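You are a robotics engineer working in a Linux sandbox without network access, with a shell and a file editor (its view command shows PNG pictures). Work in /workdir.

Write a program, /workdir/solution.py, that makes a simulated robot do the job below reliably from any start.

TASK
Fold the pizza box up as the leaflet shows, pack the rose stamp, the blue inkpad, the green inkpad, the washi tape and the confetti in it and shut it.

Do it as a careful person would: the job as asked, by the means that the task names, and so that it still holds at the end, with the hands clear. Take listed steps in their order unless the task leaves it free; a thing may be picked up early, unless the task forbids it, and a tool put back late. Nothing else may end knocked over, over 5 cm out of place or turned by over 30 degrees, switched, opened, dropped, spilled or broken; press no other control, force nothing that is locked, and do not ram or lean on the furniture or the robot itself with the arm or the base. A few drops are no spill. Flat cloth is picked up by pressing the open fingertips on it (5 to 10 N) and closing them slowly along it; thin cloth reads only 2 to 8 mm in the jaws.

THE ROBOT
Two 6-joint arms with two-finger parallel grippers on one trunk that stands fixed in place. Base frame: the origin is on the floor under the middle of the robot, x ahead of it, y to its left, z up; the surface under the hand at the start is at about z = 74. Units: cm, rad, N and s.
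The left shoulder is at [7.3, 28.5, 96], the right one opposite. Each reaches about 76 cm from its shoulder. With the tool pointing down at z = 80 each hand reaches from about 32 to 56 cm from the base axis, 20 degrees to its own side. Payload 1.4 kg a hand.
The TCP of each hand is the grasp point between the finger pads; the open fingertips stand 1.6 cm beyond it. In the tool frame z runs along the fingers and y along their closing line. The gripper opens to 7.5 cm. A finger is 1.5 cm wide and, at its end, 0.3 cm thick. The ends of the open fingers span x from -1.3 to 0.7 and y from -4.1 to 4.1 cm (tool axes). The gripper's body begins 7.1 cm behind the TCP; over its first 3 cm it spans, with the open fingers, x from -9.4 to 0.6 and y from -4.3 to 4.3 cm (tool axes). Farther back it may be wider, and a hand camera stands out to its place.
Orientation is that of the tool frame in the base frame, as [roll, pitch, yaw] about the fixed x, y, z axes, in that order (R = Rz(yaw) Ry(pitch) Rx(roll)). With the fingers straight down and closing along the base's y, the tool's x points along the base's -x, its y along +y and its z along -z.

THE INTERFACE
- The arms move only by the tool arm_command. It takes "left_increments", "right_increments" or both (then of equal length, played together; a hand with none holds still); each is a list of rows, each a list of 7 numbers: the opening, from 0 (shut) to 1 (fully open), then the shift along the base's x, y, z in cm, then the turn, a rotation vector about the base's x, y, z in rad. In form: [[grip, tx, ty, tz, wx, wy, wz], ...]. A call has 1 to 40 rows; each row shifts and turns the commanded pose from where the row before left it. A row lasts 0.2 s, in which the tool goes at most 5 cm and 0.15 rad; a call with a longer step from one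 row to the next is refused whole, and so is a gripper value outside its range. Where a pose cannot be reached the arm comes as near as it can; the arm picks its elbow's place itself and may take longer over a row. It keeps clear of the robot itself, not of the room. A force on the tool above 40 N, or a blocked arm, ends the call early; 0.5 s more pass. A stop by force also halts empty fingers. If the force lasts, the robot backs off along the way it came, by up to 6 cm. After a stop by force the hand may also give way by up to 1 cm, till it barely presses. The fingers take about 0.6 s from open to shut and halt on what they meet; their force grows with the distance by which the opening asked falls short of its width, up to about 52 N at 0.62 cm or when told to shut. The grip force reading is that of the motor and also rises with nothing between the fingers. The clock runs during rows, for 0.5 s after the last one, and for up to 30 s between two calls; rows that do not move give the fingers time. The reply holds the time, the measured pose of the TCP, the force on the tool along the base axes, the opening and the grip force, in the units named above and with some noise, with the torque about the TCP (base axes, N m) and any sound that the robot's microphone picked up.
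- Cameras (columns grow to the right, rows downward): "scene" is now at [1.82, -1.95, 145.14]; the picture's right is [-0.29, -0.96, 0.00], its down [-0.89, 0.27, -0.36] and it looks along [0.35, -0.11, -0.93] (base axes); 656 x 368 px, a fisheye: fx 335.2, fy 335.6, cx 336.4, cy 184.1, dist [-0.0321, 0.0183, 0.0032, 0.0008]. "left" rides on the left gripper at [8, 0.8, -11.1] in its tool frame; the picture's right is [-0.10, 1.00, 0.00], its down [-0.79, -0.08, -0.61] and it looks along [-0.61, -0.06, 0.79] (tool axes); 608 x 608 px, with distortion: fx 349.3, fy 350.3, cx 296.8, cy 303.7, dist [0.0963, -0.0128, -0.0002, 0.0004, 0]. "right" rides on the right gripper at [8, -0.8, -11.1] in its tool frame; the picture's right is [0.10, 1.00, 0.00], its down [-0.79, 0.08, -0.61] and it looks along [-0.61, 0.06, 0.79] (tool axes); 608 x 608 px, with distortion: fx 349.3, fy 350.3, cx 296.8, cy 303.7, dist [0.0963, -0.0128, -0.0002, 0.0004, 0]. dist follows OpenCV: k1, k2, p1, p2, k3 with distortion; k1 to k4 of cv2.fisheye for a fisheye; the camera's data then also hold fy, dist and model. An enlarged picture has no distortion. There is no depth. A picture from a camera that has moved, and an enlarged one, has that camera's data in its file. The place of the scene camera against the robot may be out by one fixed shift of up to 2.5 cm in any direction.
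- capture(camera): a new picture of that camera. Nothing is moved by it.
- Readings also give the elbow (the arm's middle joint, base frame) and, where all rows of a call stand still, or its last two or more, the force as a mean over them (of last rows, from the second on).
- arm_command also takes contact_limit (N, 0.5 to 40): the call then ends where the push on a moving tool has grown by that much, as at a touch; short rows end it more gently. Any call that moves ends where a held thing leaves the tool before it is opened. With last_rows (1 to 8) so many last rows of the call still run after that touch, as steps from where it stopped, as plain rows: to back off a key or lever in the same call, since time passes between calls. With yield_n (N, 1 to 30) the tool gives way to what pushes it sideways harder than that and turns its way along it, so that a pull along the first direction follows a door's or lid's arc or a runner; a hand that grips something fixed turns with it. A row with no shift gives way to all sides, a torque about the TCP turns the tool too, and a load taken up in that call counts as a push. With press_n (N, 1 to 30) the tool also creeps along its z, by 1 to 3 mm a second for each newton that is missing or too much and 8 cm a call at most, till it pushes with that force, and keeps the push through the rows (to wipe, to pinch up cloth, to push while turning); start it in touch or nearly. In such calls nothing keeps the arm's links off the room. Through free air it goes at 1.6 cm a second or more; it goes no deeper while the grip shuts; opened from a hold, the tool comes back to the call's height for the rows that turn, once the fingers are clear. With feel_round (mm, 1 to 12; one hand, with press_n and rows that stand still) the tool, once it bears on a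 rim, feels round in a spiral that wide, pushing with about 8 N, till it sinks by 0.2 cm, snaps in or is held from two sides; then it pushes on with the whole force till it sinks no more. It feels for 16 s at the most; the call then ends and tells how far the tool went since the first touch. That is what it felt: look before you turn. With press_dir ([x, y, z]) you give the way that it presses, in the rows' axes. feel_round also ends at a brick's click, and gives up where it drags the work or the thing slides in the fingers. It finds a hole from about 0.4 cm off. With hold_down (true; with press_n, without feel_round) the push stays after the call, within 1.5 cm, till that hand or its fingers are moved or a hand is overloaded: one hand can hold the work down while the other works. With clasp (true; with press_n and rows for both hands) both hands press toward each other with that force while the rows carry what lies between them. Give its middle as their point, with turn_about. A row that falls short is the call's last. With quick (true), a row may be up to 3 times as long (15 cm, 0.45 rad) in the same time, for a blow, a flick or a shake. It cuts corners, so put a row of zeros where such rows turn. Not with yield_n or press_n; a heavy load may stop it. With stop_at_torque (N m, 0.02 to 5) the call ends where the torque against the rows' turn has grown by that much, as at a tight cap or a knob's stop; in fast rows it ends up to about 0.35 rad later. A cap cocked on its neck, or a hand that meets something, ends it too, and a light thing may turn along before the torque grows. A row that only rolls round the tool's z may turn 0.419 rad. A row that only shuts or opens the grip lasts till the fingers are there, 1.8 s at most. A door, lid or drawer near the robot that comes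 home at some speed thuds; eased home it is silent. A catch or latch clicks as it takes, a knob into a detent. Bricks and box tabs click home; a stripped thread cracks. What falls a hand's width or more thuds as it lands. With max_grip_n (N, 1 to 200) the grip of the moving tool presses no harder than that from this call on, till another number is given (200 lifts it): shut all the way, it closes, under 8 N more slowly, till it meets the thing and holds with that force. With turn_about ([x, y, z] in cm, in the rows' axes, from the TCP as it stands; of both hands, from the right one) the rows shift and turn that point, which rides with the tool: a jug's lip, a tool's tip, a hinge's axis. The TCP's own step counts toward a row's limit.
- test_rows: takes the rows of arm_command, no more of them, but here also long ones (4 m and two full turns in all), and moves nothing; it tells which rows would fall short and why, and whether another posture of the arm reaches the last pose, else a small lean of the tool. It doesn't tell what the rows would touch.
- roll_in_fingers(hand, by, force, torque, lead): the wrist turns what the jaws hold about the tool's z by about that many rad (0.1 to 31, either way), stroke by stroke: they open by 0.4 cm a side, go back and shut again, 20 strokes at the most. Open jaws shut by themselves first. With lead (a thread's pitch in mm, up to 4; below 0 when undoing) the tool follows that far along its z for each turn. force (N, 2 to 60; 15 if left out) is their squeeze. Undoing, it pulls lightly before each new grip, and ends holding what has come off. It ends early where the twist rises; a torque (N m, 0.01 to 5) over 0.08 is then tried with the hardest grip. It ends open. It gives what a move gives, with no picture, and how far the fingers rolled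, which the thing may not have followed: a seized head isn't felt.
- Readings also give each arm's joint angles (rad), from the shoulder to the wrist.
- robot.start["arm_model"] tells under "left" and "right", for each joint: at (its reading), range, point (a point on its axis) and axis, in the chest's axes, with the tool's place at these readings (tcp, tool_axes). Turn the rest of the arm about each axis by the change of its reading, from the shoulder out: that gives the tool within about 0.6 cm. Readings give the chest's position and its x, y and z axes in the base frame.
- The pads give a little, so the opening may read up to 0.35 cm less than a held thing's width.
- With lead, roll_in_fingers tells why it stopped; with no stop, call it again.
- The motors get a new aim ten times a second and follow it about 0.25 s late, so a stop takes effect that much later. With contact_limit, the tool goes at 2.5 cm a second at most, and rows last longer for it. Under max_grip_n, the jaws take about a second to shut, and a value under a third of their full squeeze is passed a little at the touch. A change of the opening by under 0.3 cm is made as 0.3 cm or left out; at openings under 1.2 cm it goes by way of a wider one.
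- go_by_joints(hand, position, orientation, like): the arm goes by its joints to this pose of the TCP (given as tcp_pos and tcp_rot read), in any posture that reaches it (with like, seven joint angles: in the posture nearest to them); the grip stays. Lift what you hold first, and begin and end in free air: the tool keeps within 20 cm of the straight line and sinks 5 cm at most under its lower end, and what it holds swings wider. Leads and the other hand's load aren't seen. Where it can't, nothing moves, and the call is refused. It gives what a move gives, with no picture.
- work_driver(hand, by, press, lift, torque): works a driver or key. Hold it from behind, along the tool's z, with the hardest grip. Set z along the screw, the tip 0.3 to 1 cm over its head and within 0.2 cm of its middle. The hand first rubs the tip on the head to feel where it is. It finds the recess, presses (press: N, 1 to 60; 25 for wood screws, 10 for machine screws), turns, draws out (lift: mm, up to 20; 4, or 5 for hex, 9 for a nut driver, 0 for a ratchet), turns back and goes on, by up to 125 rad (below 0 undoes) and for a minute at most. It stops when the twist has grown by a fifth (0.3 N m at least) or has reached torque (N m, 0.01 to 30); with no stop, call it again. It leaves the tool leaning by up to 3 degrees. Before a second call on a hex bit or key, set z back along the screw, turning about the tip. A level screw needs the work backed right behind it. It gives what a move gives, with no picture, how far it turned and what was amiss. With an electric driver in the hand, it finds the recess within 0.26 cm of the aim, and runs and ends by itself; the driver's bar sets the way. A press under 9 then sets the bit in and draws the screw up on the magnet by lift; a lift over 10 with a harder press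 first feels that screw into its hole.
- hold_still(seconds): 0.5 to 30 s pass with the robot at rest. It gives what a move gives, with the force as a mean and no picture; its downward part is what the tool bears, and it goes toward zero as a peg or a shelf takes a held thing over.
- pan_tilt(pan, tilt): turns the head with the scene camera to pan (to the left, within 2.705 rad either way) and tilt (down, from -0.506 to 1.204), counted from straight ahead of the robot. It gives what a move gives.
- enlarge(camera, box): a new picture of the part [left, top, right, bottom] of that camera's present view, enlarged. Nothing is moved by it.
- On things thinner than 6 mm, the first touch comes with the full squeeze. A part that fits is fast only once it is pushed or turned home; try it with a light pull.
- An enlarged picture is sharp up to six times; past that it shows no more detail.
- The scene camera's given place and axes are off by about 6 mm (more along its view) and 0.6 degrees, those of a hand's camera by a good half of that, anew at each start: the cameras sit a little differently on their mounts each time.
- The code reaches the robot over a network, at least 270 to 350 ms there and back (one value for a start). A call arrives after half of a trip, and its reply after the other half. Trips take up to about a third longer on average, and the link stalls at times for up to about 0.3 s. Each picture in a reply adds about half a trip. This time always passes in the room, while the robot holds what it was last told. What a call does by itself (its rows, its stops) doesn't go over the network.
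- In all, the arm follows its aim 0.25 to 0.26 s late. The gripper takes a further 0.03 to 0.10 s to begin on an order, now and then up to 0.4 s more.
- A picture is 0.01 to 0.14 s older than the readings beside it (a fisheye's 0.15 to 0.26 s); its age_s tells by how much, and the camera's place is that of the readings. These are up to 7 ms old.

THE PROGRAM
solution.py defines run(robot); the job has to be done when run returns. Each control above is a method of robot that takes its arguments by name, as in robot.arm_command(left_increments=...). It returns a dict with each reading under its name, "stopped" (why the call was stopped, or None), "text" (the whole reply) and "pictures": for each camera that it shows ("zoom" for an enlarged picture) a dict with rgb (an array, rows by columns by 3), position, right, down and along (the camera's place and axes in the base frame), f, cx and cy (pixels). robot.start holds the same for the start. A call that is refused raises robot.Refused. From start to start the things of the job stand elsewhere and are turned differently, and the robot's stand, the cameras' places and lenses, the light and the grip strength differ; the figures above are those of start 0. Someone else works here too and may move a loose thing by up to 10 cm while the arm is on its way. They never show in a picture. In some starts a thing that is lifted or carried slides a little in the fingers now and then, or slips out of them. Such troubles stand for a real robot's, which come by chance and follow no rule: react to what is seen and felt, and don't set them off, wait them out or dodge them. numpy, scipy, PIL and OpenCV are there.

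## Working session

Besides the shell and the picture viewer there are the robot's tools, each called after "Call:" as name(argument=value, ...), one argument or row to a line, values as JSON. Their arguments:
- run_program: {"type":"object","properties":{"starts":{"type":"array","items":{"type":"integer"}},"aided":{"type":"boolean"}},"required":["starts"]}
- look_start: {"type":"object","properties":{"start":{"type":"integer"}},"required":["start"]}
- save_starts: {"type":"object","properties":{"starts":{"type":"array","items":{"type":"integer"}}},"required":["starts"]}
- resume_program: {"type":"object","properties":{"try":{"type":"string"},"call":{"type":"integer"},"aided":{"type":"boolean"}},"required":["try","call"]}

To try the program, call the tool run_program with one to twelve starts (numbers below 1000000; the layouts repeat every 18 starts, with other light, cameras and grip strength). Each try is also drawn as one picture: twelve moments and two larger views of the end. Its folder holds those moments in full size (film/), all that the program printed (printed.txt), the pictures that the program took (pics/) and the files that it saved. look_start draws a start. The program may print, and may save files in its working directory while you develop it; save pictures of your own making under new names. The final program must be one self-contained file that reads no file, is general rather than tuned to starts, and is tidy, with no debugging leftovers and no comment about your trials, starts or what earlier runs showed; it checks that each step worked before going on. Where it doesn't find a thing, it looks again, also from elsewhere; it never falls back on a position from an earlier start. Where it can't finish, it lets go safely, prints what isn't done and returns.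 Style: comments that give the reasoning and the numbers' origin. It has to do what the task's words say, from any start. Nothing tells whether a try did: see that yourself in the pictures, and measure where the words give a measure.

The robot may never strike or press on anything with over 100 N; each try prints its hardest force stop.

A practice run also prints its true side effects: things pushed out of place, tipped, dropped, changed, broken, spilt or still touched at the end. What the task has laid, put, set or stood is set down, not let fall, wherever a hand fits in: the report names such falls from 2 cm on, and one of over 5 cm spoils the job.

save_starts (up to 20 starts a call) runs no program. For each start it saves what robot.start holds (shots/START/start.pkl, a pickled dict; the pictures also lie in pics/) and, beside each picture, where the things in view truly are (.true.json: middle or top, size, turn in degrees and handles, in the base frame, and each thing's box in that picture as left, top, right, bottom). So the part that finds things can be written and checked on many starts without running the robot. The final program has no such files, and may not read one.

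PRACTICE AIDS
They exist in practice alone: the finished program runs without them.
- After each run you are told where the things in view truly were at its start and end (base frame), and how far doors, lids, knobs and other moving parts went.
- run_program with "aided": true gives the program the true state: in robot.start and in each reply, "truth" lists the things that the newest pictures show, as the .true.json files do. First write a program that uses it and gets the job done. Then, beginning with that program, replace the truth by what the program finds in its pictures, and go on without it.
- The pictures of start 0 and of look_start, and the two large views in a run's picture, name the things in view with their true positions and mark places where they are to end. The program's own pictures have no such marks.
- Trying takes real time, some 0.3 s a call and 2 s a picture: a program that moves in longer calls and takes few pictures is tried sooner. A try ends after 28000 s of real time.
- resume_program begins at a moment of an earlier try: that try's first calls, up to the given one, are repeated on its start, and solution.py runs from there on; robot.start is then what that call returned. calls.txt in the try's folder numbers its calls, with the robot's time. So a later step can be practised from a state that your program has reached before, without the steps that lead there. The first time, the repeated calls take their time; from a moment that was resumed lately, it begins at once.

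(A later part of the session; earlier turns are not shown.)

View /workdir/w/m.png

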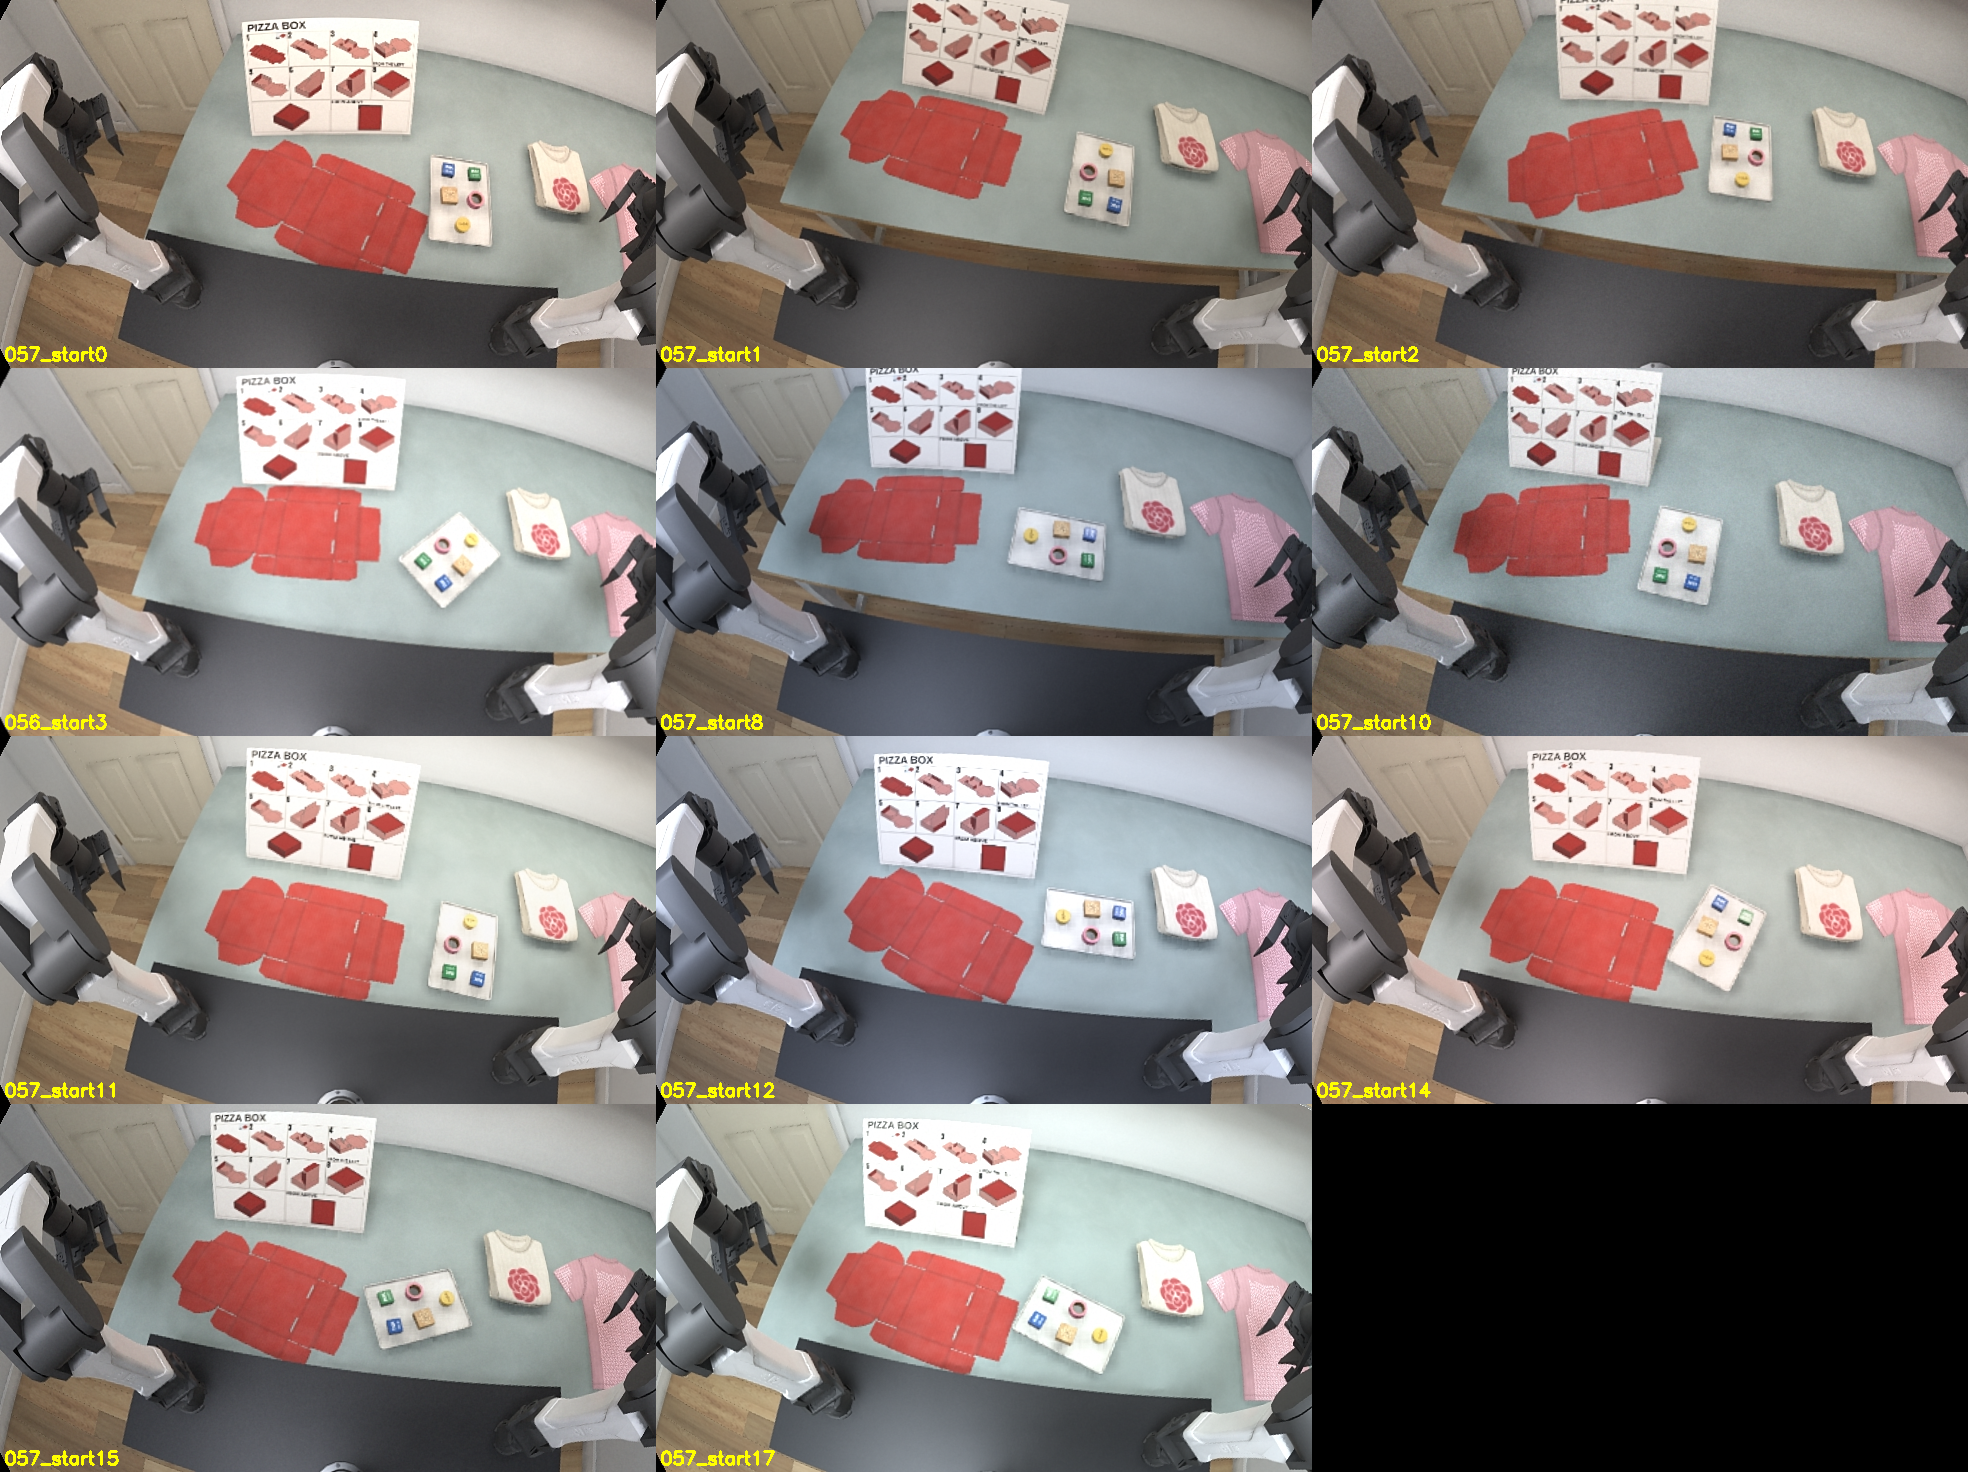

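```bash
cd /workdir/old && for f in e8 e13 e14 e15 e16 e17; do echo "## $f"; cat $f.py; done
```

```text
## e8
def run(robot):
    b=restore(robot,BLOB); b.local['left'][2]=-.3
    b.park('right')
    for name in ['left side','right side']:
        n=Nip(b,'left',name)
        for k in range(4):
            print(name,'lift',k); n.lift(touch=k==0,Tm=22 if k==0 else 33 if name=='left side' else 45)
            if ang(b,name)>17: break
        print('fold'); n.fold(ang(b,name),T0=-30 if name=='left side' else -12,move=np.array([-6.5,3,0]) if name=='left side' else None,Tm=42)
    print(tstr(robot.hold_still(seconds=20)))
    checkpoint(b,'sides')
    b.save()
## e13
def run(robot):
    b=restore(robot,BLOB); look(b)
    hp=hold(b,'left',-2.5,.8,[0,1],[-1,0],N=20,leans=(20,25,30))
    n=Nip(b,'right','front wall',Tmax=-.8); r=np.radians
    def S(f,a,s,T,F=(0,0)):
        beta=104+T; E=flap_pt(f,a,5.09)
        p=E-s*dvec(beta) if f+a<beta else flap_pt(f,a,5.09-s)
        p=p-.3*np.array([np.cos(r(T)),-np.sin(r(T))])
        return n.out(r(T),0,p[0],max(p[1],.1),0,F)
    def Pd(f,a,s,T,F=(0,0)):
        beta=90+T; E=flap_pt(f,a,5.09)
        p=E-s*dvec(beta) if f+a<beta else flap_pt(f,a,5.09-s)
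        return n.out(r(T),3,p[0],max(p[1],.05),None,F)
    T=r(-8); gap=3; F=4; b.local['right']-=.7*n.inw
    b.path('right',[n.out(T,gap,-12.5,4)]); b.cap('right'); n.update()
    b.path('right',[n.out(T,gap,-12.5,1),n.out(T,gap,-12.5,.1,F=(0,-4))],step=2,hold=1)
    b.local['right'][2]-=n.state()[3]-.47
    def say(tag):
        T,gap,x,z=n.state(); F=b.force('right'); Tr=truth(b.last)
        print(f'{tag}: T {np.degrees(T):.1f} gap {gap:.2f} xo {x-gap*np.cos(T):.2f} zo {z+gap*np.sin(T):.2f} Fin {F@n.inw:.1f} Fz {F[2]:.1f} G {b.last["right_finger_force"]:.0f}',[Tr[k]['now'] for k in ('front wall','wall top','inner wall')],Tr['pizza box']['centre'])
    def engage(): b.path('right',[n.out(T,gap,-12,.05,F=(0,-3)),n.out(T,gap,-10.84,.05,F=(7,-3))],step=.7,hold=1); say('edge')
    def back(): b.path('right',[n.out(T,gap,-12.5,.5)],step=1.5); say('back')
    engage(); b.path('right',[Pd(1,2,0,-8,(F,0)),Pd(5,8,0,-6,(F,0)),Pd(1,2,0,-8,(F-1,0))],step=.6); back()
    engage(); b.path('right',[Pd(1,4,0,-8,(F,0)),Pd(8,20,.3,-4,(F,0)),Pd(12,36,.3,0,(F,0))],step=1); say('top'); b.path('right',[Pd(8,20,.3,-4,(F-1,0)),Pd(2,6,.3,-8,(2,0))],step=1); back()
    engage()
    for w in [(3,15,.7,-15,(F,0)),(10,32,.8,-20,(F,0)),(20,42,1.2,-25,(3,0)),(32,48,1.6,-25,(3,0)),(45,50,1.8,-25,(3,0))]:
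        b.path('right',[Pd(*w)],step=1); say(str(w))
    b.path('right',[Pd(30,35,1.8,-30),Pd(15,15,1,-35),n.out(r(-45),3,-14,3),n.out(r(-55),0,-12.5,2.5)]); n.say('off'); b.cap('right')
    if ang(b,'front wall')<5: return
    checkpoint(b,'off')
    b.path('right',[S(15,15,2,-55),S(35,28,2.2,-58,(2,1))],step=1.5); n.say('2'); b.cap('right')
    b.path('right',[S(50,32,2.2,-58,(2.5,.5)),S(65,35,2.2,-58,(3,0)),S(85,38,2.2,-58,(3,0))],step=1.5); n.say('3'); b.cap('right')
    checkpoint(b,'swept')
    i=flap_pt(85,38,2.9)
    b.path('right',[two(n,i,i+g*np.array([-.53,-.85]),(3,-1)) for g in (1,2,3,4,5)],hold=1); n.say('open')
    for f,a,rr,z in [(88,55,3,3.8),(91,75,3,3.8),(91,100,3,3.6),(91,125,3,3.0),(91,150,3,2.5),(91,170,3,2.2)]:
        b.path('right',[two(n,flap_pt(f,a,rr),np.array([-.08,z]),3*nvec(f+a),(2+a/40,0))],step=1.5,hold=1); n.say(f'w{a}'); b.cap('right')
    b.path('right',[two(n,(.66,2.2),np.array([-.08,2.2]),g=0)],hold=4,kw=dict(max_grip_n=40)); n.say('shut')
    b.path('right',[n.pt(0,4,2.3,2.2)],hold=2); b.path('right',[n.pt(-.3,4,1.3,8)]); n.say('free')
    unhold(b,'left',*hp); b.to('left',[30,35,92],DOWN); b.park('right'); look(b); print(tstr(b.last))
    checkpoint(b,'front'); b.save()
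## e14
def run(robot):
    b=restore(robot,BLOB); n=Nip(b,'right','front wall',side=1); r=np.radians
    say=lambda t:fsay(n,t)
    def U(f,a,rr,T,gap,F=1.5):
        i=flap_pt(f,a,rr); d=np.array([np.cos(r(T)),-np.sin(r(T))]); i=i-.3*d
        return two(n,i,i-max(gap,.01)*d,F*nvec(f+a))
    b.path('right',[U(26,0,2.6,-58,1,0),U(40,10,2.9,-60,3,0),U(55,15,3.2,-62,5,.5)],step=1.5); say('55')
    b.path('right',[U(70,18,3.4,-62,5,1),U(85,22,3.5,-62,5,1)],step=1.5); say('85'); b.cap('right')
    def W(f,a,rr,z,cl=.5,F=1):
        i=flap_pt(f,a,rr); o=np.array([0,.08])+z*dvec(f)-(.08+cl)*nvec(f); d=unit(i-o)
        return two(n,i-.3*d*max(0,d@nvec(f+a)),o,F*nvec(f+a))
    for f,a,rr,z,F in [(86,55,3.5,3.8,1.5),(86,75,3.5,3.8,2),(86,100,3.5,3.6,3),(86,125,3.4,3.0,3),(87,150,3.2,2.5,2),(88,170,3,2.2,1)]:
        b.path('right',[W(f,a,rr,z,.6 if a<140 else .2,F)],step=1.5,hold=1); say(f'w{a}'); b.cap('right')
        if ang(b,'inner wall')<a-45: return
    b.path('right',[two(n,(.66,2.2),np.array([-.08,2.2]),g=0)],hold=4,kw=dict(max_grip_n=40)); say('shut')
    b.path('right',[n.pt(0,4,2.3,2.2)],hold=2); b.path('right',[n.pt(-.3,4,1.3,8)]); say('free')
    t,R=b.true('left'); unhold(b,'left',t,R); b.to('left',[30,35,92],DOWN); b.park('right'); look(b); print(tstr(b.last))
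    checkpoint(b,'front'); b.save()
## e15
def run(robot):
    b=restore(robot,BLOB); resync(b,'left'); resync(b,'right'); look(b)
    flatten(Nip(b,'left','left side')); flatten(Nip(b,'left','right side'),forces=(3,6))
    checkpoint(b,'sides')
    b.local['right'][2]=-.3
    hp=hold(b,'right',0,-15,[0,-1],[0,-1],N=15,g=1)
    ear(b,-1,1,150,depth=1.5); ear(b,1,1,165,depth=1.5); unhold(b,'right',*hp)
    checkpoint(b,'backears')
    hp=hold(b,'right',6,-16.8,[.3,-1],[-1,-.3],N=8,leans=(30,35,40)); ear(b,-1,-1,165,depth=1.5); unhold(b,'right',*hp)
    c,B=box(b); b.to('left',c+[6,4,13],b.true('left')[1])
    hp=hold(b,'right',-6,-16.8,[-.8,-.6],[.6,-.8],N=8,leans=(30,35,40)); ear(b,1,-1,165,depth=1.5); unhold(b,'right',*hp); b.park('right'); look(b)
    checkpoint(b,'ears'); b.save()
## e16
def run(robot):
    b=restore(robot,BLOB); look(b); c,B=box(b); b.local['right'][2]=0
    b.to('left',c+[-5,12,13],b.true('left')[1])
    hp=hold(b,'right',0,-15,[0,-1],[0,-1],N=15,g=1)
    ear(b,-1,1,168,depth=1.4); ear(b,1,1,168,depth=1.4); unhold(b,'right',*hp)
    checkpoint(b,'backears')
    hp=hold(b,'right',6,-16.8,[.3,-1],[-1,-.3],N=10,leans=(30,35,40)); ear(b,-1,-1,168,depth=1.4); unhold(b,'right',*hp)
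    c,B=box(b); b.to('left',c+[6,4,13],b.true('left')[1])
    hp=hold(b,'right',-6,-16.8,[-.8,-.6],[.6,-.8],N=10,leans=(30,35,40)); ear(b,1,-1,168,depth=1.4); unhold(b,'right',*hp); b.park('right'); look(b)
    checkpoint(b,'ears')
    hp=hold(b,'left',-2.5,.8,[0,1],[-1,0],N=20,leans=(20,25,30)); front_lift(b)
    checkpoint(b,'off'); b.save()
## e17
def run(robot):
    b=restore(robot,BLOB); look(b,'right'); n=Nip(b,'right','front wall',side=1); r=np.radians
    say=lambda t:fsay(n,t)
    say('start')
    t,R=b.true('left'); unhold(b,'left',t,R); b.to('left',[30,35,92],DOWN); say('left away')
    b.path('right',[two(n,(2.2,3),np.array([-.3,3])),two(n,(2.4,1.8),np.array([-.3,1.8]))],step=1,hold=2); say('down'); b.cap('right')
    for G in (8,15,25,50):
        b.path('right',[two(n,(.66,1.8),np.array([-.08,1.8]),g=0)],hold=5,kw=dict(max_grip_n=G)); say(f'shut {G}'); b.cap('right')
    b.path('right',[n.pt(0,4,2.3,2.2)],hold=2); b.path('right',[n.pt(-.3,4,1.3,8)]); say('free')
    b.park('right'); look(b); print(tstr(b.last))
    checkpoint(b,'front'); b.save()
```

```bash
cd /workdir/old && for f in e24 e27 e29 e30 e31 e32 e33; do echo "## $f"; cat $f.py; done; cd ../runs; for r in 0{2,3,4,5}*_start16; do echo -n "$r:$(wc -l < $r/calls.txt) "; done
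```

```text
## e24
def run(robot):
    b=restore(robot,BLOB); b.to('left',[35,32,88],DOWN,1); look(b); c,B=box(b)
    R=frame(B@[0,np.sin(.6),-np.cos(.6)],B@[0,-1,0]); tip=c+B@[8.13,-2,2.3]
    b.path('right',[(tip+UP*9,R,.6,(0,0,0)),(tip,R,.6,(0,0,0))],hold=1); b.to('right',tip,R,0,hold=4,kw=dict(max_grip_n=40)); b.rep('right','holder')
    b.to('right',tip+[4,0,0],R,0,hold=1,step=1.5); b.to('right',tip+[4,0,0],R,.6,hold=2); b.to('right',tip+[4,-4,9],R); b.park('right'); look(b); print(tstr(b.last))
    n=Nip(b,'left','left lid wing'); b.local['left']=np.r_[.8*n.inw[:2],-.1]
    n.lift(Tm=30,touch=True)
    n.pinch(ang(b,n.name),-20); n.tilt(35); n.release(False); b.path('left',[n.P(110,20,5,n.hh,2.5,up=1),n.P(90,0,5,n.hh,2.5,up=5)]); n.say('away')
    b.local['left'][:2]*=.3
    if ang(b,n.name)<50: return
    flat(n,forces=((155,3),(163,6))); b.local['left'][:2]=0
    flat(Nip(b,'left','right lid wing'),a=4.6,forces=((150,2),(155,3)))
    checkpoint(b,'wings')
    n=Nip(b,'left','lid flap')
    for k in range(4):
        n.lift(touch=k==0,Tm=25 if k==0 else 33)
        if ang(b,n.name)>16: break
    n.pinch(ang(b,n.name),-25); n.tilt(0); look(b)
    m=Nip(b,'right','front wall',side=1); r=np.radians; b.local['right']=np.zeros(3)
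    b.path('right',[m.pt(r(-40),2.2,0,10)]); look(b,'right')
    b.path('right',[m.pt(r(-40),2.2,1.1,6.5)],step=2); b.path('right',[m.pt(r(-40),2.2,1.1,4.8,4)],step=.4,hold=1); fsay(m,'V'); look(b,'right'); print(n.hh,n.side)
    checkpoint(b,'pinched'); b.save()
## e27
def run(robot):
    b=restore(robot,BLOB); look(b,'left'); cB=box(b); h='left'
    def say(t):
        look(b,'right'); tip=(b.true(h)[0]-cB[0])@cB[1]; print(t,tip[1:],b.force(h)[1:],((b.true('right')[0]-cB[0])@cB[1])[1:],b.force('right')[1:],tstr(b.last).replace('LFE=90 ','').replace('FW=90 WT=84 IW=96','')[4:])
    V=lambda vz,T,g,F=(0,0),u=-.3,lean=30:vpose(b,cB,u,vz,T,g,F,lean=lean)
    P=lambda be,ga,s,off,T,F=(0,0):V(lidpt(be,ga,s,off),T,0,F,lean=20)
    n=Nip(b,'right','front wall',side=1); r=np.radians
    b.path(h,[V(fl(0,0,75,2.6),-15,0,lean=0)]); b.path(h,[V(fl(0,0,75,2.6),-15,.2,lean=0),V(fl(0,0,75,2.6),-15,.2),V(fl(0,0,75,2.6),-15,0)],hold=3); say('regrip')
    b.path(h,[V(fl(be,ga,90+T-be-ga,2.8),T,0) for be,ga,T in [(10,5,0),(25,8,12),(45,10,25),(65,10,35),(80,10,42),(90,10,48)]],step=2); say('up')
    b.path(h,[V(fl(be,10,90+T-be-10,2.8),T,0) for be,T in ((70,35),(48,18))],step=2); b.path(h,[V(fl(48,10,50,3),18,.6)],hold=2); b.path(h,[V(fl(48,10,50,7),18,.6)]); look(b); print(tstr(b.last))
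    b.path(h,[V(lidpt(45,9,13.2)+[4,7],-10,0),V(lidpt(45,9,13.2)+[5,0],-35,0),P(45,9,10,-2,-50)]); say('behind')
    checkpoint(b,'behind')
    for be,ga,T in [(60,8,-45),(80,10,-35),(90,15,-30),(90,35,-25),(90,46,-25)]:
        b.path(h,[P(be,ga,10,-.4,T)],step=2); say(f'{be} {ga}')
    checkpoint(b,'half')
    if ang(b,'lid')<40: return
    G=lambda vz,T=-45:n.pt(r(T),0,vz[0]+7.06,vz[1])
    b.path('right',[n.pt(r(-40),2.2,1.1,6),n.pt(r(-45),2.2,-4,7.5),G([-12,13]),G([-10,16.5]),G(fl(90,46,45,3.2,-1.5))],hold=1); say('above')
    for ga,th in [(48,55),(52,70),(56,85),(60,98),(67,102),(73,102)]:
        b.play({'right':(lambda t:(t[0][-1:]*1,t[1][-1:]))(b.track('right',[G(fl(90,ga,th,3.1,-.3))])),h:(lambda t:(t[0][-1:]*1,t[1][-1:]))(b.track(h,[P(90,ga,10,-.3,-25)]))},hold=1); say(f'g {ga} {th}')
    if ang(b,'lid')<60: return
    b.path('right',[G([-9,7.5]),G([-12,12])],step=2); say('g3')
    for be,ga,T in [(90,83,-20),(90,89,-20)]:
        b.path(h,[P(be,ga,10,-.2,T,(0,-1))],step=1); say(f'{be} {ga}')
    b.path(h,[P(90,90,10,0,-20,(0,-10))],hold=2); say('press')
    for z in (1.5,3,6):
        b.path(h,[P(90,90,10,-z,-20)],step=1);say('free')
    b.path(h,[P(90,90,0,-16,-20)]); say('free')
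    b.last=robot.hold_still(seconds=20); look(b); say('wait')
    checkpoint(b,'shut'); b.save()
## e29
def run(robot):
    b=restore(robot,BLOB); resync(b,'left'); b.cmd['right']=CK['right'] if 0 else b.cmd['right']; look(b); cB=box(b); h='left'
    def say(t):
        look(b,'right'); tip=(b.true(h)[0]-cB[0])@cB[1]; print(t,tip[1:],b.force(h)[1:],((b.true('right')[0]-cB[0])@cB[1])[1:],b.force('right')[1:],tstr(b.last).replace('LFE=90 ','').replace('FW=90 WT=84 IW=95','')[4:])
    V=lambda vz,T,g,F=(0,0),u=-.3,lean=30:vpose(b,cB,u,vz,T,g,F,lean=lean)
    def U(p,T,gap=7.4,F=(0,0)): return V(p+gap/2*np.array([np.cos(np.radians(T)),np.sin(np.radians(T))]),T,gap/7.5,F,lean=15)
    def K(ga,s=6.4,F=(0,0),off=-.3):
        p=lidpt(90,ga,s,off); d=np.array([7.1,3.9])-p
        return U(p,np.degrees(np.arctan2(d[1],d[0])),min(7.4,np.hypot(*d)),F)
    n=Nip(b,'right','front wall',side=1); r=np.radians
    b.path(h,[V(lidpt(45,5,13.2)+[2,11],10,1),V(lidpt(45,5,13.2)+[9,4],-30,1),U(lidpt(45,5,13.2)+[4,-4],-58),U(lidpt(45,5,7.5,-1.5),-62)]); say('behind')
    for be,ga,T in [(60,6,-60),(80,8,-55),(90,15,-52),(90,33,-50)]:
        b.path(h,[U(lidpt(be,ga,6.6,-.3),T)],step=2); say(f'{be} {ga}')
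    b.path(h,[K(50)],step=1); say('50')
    b.path(h,[K(66)],step=1); say('66')
    checkpoint(b,'half')
    g0=ang(b,'lid')
    if g0<52: return
    G=lambda vz,T=-48,F=(0,0):(lambda p:(p[0],p[1],0,F[0]*n.inw+F[1]*UP))(n.pt(r(T),0,vz[0]+7.06,vz[1]))
    b.path('right',[n.pt(r(-45),2.2,-1,6.3),n.pt(r(-45),2.2,-5,7)],hold=1); say('off')
    if ang(b,'lid')<50: return
    b.path('right',[G([-13,12]),G([-10,14.5]),G(fl(90,g0,50,3.2,-1.5))],hold=1); say('above')
    for ga,th,F in [(g0,55,0),(g0+1,70,.7),(g0+3,85,1.4),(64,98,2),(70,103,2.2)]:
        b.path('right',[G(fl(90,ga,th,3.2,-.3),F=(F,0))],hold=1); say(f'g {ga} {th}')
    checkpoint(b,'in')
    if ang(b,'lid flap')<90: return
    b.path(h,[K(75),K(84,F=(0,-1))],step=1); say('77')
    b.path('right',[G([-9,7.5]),G([-12,12])],step=2); say('g3')
    for ga in (87,90):
        b.path(h,[K(ga,F=(0,-3))],step=1); say(f'{ga}')
    b.path(h,[K(90,F=(0,-10),off=0)],hold=2); say('press')
    p=K(90)
    for z in (1.5,3,6):
        b.path(h,[(p[0]+[0,.7,z],)+p[1:]],step=1);say('free')
    b.path(h,[(p[0]+[0,12,16],)+p[1:]]); say('free')
    b.last=robot.hold_still(seconds=20); look(b); say('wait')
    checkpoint(b,'shut'); b.save()
## e30
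def run(robot):
    b=restore(robot,BLOB);  look(b); cB=box(b); h='left'
    def say(t):
        look(b,'right'); tip=(b.true(h)[0]-cB[0])@cB[1]; print(t,tip[1:],b.force(h)[1:],((b.true('right')[0]-cB[0])@cB[1])[1:],b.force('right')[1:],tstr(b.last).replace('LFE=90 ','').replace('FW=90 WT=84 IW=95','')[4:])
    V=lambda vz,T,g,F=(0,0),u=-.3,lean=30:vpose(b,cB,u,vz,T,g,F,lean=lean)
    def U(p,T,gap=7.4,F=(0,0)): return V(p+gap/2*np.array([np.cos(np.radians(T)),np.sin(np.radians(T))]),T,gap/7.5,F,lean=15)
    def K(ga,s=6.4,F=(0,0),off=-.3):
        p=lidpt(90,ga,s,off); d=np.array([7.1,3.9])-p
        return U(p,np.degrees(np.arctan2(d[1],d[0])),min(7.4,np.hypot(*d)),F)
    n=Nip(b,'right','front wall',side=1); r=np.radians
    g0=61
    if g0<52: return
    G=lambda vz,T=-48,F=(0,0):(lambda p:(p[0],p[1],0,F[0]*n.inw+F[1]*UP))(n.pt(r(T),0,vz[0]+7.06,vz[1]))
    b.path('right',[n.pt(r(-45),2.2,-1,6.3),n.pt(r(-45),2.2,-5,7)],hold=1); resync(b,'right'); say('off')
    if ang(b,'lid')<50: return
    b.path('right',[G([-13,12]),G([-10,14.5]),G(fl(90,g0,50,3.2,-1.5))],hold=1); say('above')
    for ga,th,F in [(g0,55,0),(g0+1,70,.7),(g0+3,85,1.4),(64,98,2),(70,103,2.2)]:
        b.path('right',[G(fl(90,ga,th,3.2,-.3),F=(F,0))],hold=1); say(f'g {ga} {th}')
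    checkpoint(b,'in')
    if ang(b,'lid flap')<90: return
    b.path(h,[K(75),K(84,F=(0,-1))],step=1); say('77')
    b.path('right',[G([-9,7.5]),G([-12,12])],step=2); say('g3')
    for ga in (87,90):
        b.path(h,[K(ga,F=(0,-3))],step=1); say(f'{ga}')
    b.path(h,[K(90,F=(0,-10),off=0)],hold=2); say('press')
    p=K(90)
    for z in (1.5,3,6):
        b.path(h,[(p[0]+[0,.7,z],)+p[1:]],step=1);say('free')
    b.path(h,[(p[0]+[0,12,16],)+p[1:]]); say('free')
    b.last=robot.hold_still(seconds=20); look(b); say('wait')
    checkpoint(b,'shut'); b.save()
## e31
def run(robot):
    b=restore(robot,BLOB);  look(b); cB=box(b); h='left'
    def say(t):
        look(b,'right'); tip=(b.true(h)[0]-cB[0])@cB[1]; print(t,tip[1:],b.force(h)[1:],((b.true('right')[0]-cB[0])@cB[1])[1:],b.force('right')[1:],tstr(b.last).replace('LFE=90 ','').replace('FW=90 WT=84 IW=95','')[4:])
    V=lambda vz,T,g,F=(0,0),u=-.3,lean=30:vpose(b,cB,u,vz,T,g,F,lean=lean)
    def U(p,T,gap=7.4,F=(0,0)): return V(p+gap/2*np.array([np.cos(np.radians(T)),np.sin(np.radians(T))]),T,gap/7.5,F,lean=15)
    def K(ga,s=6.4,F=(0,0),off=-.3):
        p=lidpt(90,ga,s,off); d=np.array([7.1,3.9])-p
        return U(p,np.degrees(np.arctan2(d[1],d[0])),min(7.4,np.hypot(*d)),F)
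    n=Nip(b,'right','front wall',side=1); r=np.radians
    G=lambda vz,T=-48,F=(0,0):(lambda p:(p[0],p[1],0,F[0]*n.inw+F[1]*UP))(n.pt(r(T),0,vz[0]+7.06,vz[1]))
    for p,F in [((-5.0,7.5),2.5),((-4.6,7.3),2.5),((-4.8,6.6),2.5)]:
        b.path('right',[G(p,F=(F,0))],hold=1); say(f'g {p}')
    if ang(b,'lid')<73: return
    b.path(h,[K(78),K(84,F=(0,-1))],step=1); say('77')
    b.path('right',[G([-9,7.5]),G([-12,12])],step=2); say('g3')
    for ga in (87,90):
        b.path(h,[K(ga,F=(0,-3))],step=1); say(f'{ga}')
    b.path(h,[K(90,F=(0,-10),off=0)],hold=2); say('press')
    p=K(90)
    for z in (1.5,3,6):
        b.path(h,[(p[0]+[0,.7,z],)+p[1:]],step=1);say('free')
    b.path(h,[(p[0]+[0,12,16],)+p[1:]]); say('free')
    b.last=robot.hold_still(seconds=20); look(b); say('wait')
    checkpoint(b,'shut'); b.save()
## e32
def run(robot):
    b=restore(robot,BLOB); b.cmd=CMD(b); c0=b.cmd['right']; b.cmd['right']=(c0[0]+b.meas('right')[0]-np.array(LASTP(b)),c0[1]);  look(b); cB=box(b); h='left'
    def say(t):
        look(b,'right'); tip=(b.true(h)[0]-cB[0])@cB[1]; print(t,tip[1:],b.force(h)[1:],((b.true('right')[0]-cB[0])@cB[1])[1:],b.force('right')[1:],tstr(b.last).replace('LFE=90 ','').replace('FW=90 WT=84 IW=95','')[4:])
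    V=lambda vz,T,g,F=(0,0),u=-.3,lean=30:vpose(b,cB,u,vz,T,g,F,lean=lean)
    def U(p,T,gap=7.4,F=(0,0)): return V(p+gap/2*np.array([np.cos(np.radians(T)),np.sin(np.radians(T))]),T,gap/7.5,F,lean=15)
    def K(ga,s=6.4,F=(0,0),off=-.3):
        p=lidpt(90,ga,s,off); d=np.array([7.1,3.9])-p
        return U(p,np.degrees(np.arctan2(d[1],d[0])),min(7.4,np.hypot(*d)),F)
    n=Nip(b,'right','front wall',side=1); r=np.radians
    G=lambda vz,T=-48,F=(0,0):(lambda p:(p[0],p[1],0,F[0]*n.inw+F[1]*UP))(n.pt(r(T),0,vz[0]+7.06,vz[1]))
    b.path(h,[K(80,F=(0,-1))],step=1); say('80')
    for p,F in [((-5.3,6.4),2.5),((-5.9,6.2),2),((-6.5,6.2),1)]:
        b.path('right',[G(p,F=(F,0))],hold=1); say(f'g {p}')
    b.path(h,[K(84,F=(0,-2))],step=1); say('84')
    b.path('right',[G([-9,7.5]),G([-12,12])],step=2); say('g3')
    for ga in (87,90):
        b.path(h,[K(ga,F=(0,-3))],step=1); say(f'{ga}')
    b.path(h,[K(90,F=(0,-10),off=0)],hold=2); say('press')
    p=K(90)
    for z in (1.5,3,6):
        b.path(h,[(p[0]+[0,.7,z],)+p[1:]],step=1);say('free')
    b.path(h,[(p[0]+[0,12,16],)+p[1:]]); say('free')
    b.last=robot.hold_still(seconds=20); look(b); say('wait')
    checkpoint(b,'shut'); b.save()

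def CMD(b):
    import base64
    d=pickle.loads(base64.b64decode(BLOB)); b.grip=d['grip']; return d['cmd']

def LASTP(b):
    import base64
    return pickle.loads(base64.b64decode(BLOB))['last']['right_tcp_pos']
## e33
def run(robot):
    b=Rob2(robot); look(b); c,B=box(b); rng=np.random.default_rng(1)
    b.park('right'); b.park('left')
    D=[]
    for h in HANDS:
        b.calibrate(h,c,B)
        sg=1 if h=='left' else -1; base=np.array([6,30*sg,74]); out=unit(c-base); side=np.cross(UP,out); ch=b.chain[h]
        k=0
        while k<12:
            tip=c+B@[rng.uniform(-7,7),rng.uniform(-12,12 if h=='left' else 0),rng.uniform(6,10)]
            z=-UP+out*rng.uniform(-.4,.9)+side*rng.uniform(-.9,.9); roll=rng.uniform(-1.8,1.8)
            R=frame(z,-out*np.cos(roll)+side*np.sin(roll))
            q,m=ch.inverse(tip-1.6*R[:,2],R,np.array([0,.7,1.2,.8,1.57,0]))
            if m>.05 or (q<ch.low+[.15,.15,.45,.15,.15,.15]).any() or (q>ch.high-.15).any(): continue
            if (tip-R[:,2]*12+R[:,0]*10)[2]<80 or (tip-R[:,2]*10-R[:,0]*9)[2]<79: continue
            k+=1
            b.to(h,tip,R,0); q0=b.qcmd(h); s=rng.choice([-1,1],6)
            for sgn in (1,-1):
                d=s*sgn*np.array([.03,.02,.03,.06,.06,.1])
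                for qq in (q0+d,q0):
                    qb=b.qcmd(h); b.play({h:([qb+(qq-qb)*.5,qq],[0,0])},hold=0)
                    D.append(dict(h=h,qb=qb,qc=qq,qm=b.qm(h),F=b.force(h),stop=b.last['stopped']))
                D[-1]['pic']=b.cap(h); D[-1]['meas']=b.meas(h)
            for amp in (.003,.006,.012,.024):
                qb=b.qcmd(h); qq=qb+amp*rng.choice([-1,1],6); b.play({h:([qq],[0])}); D.append(dict(h=h,qb=qb,qc=qq,qm=b.qm(h),F=b.force(h),stop=b.last['stopped']))
            b.last=robot.hold_still(seconds=1); D.append(dict(h=h,qb=qq,qc=qq,qm=b.qm(h),F=b.force(h),stop=None))
        b.to(h,b.true(h)[0]+8*UP,b.true(h)[1]); b.park(h)
    pickle.dump((robot.start,c,B,D,b.x),open('D.pkl','wb'))
020_start16:338 021_start16:338 022_start16:312 023_start16:300 024_start16:304 025_start16:312 026_start16:305 027_start16:283 028_start16:312 029_start16:310 030_start16:310 031_start16:246 032_start16:290 033_start16:306 034_start16:327 035_start16:335 036_start16:438 037_start16:482 038_start16:504 039_start16:519 040_start16:568 041_start16:579 042_start16:599 043_start16:594 044_start16:486 045_start16:515 046_start16:538 047_start16:549 048_start16:552 049_start16:554 050_start16:537 051_start16:539 052_start16:546 053_start16:576 054_start16:319 
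```

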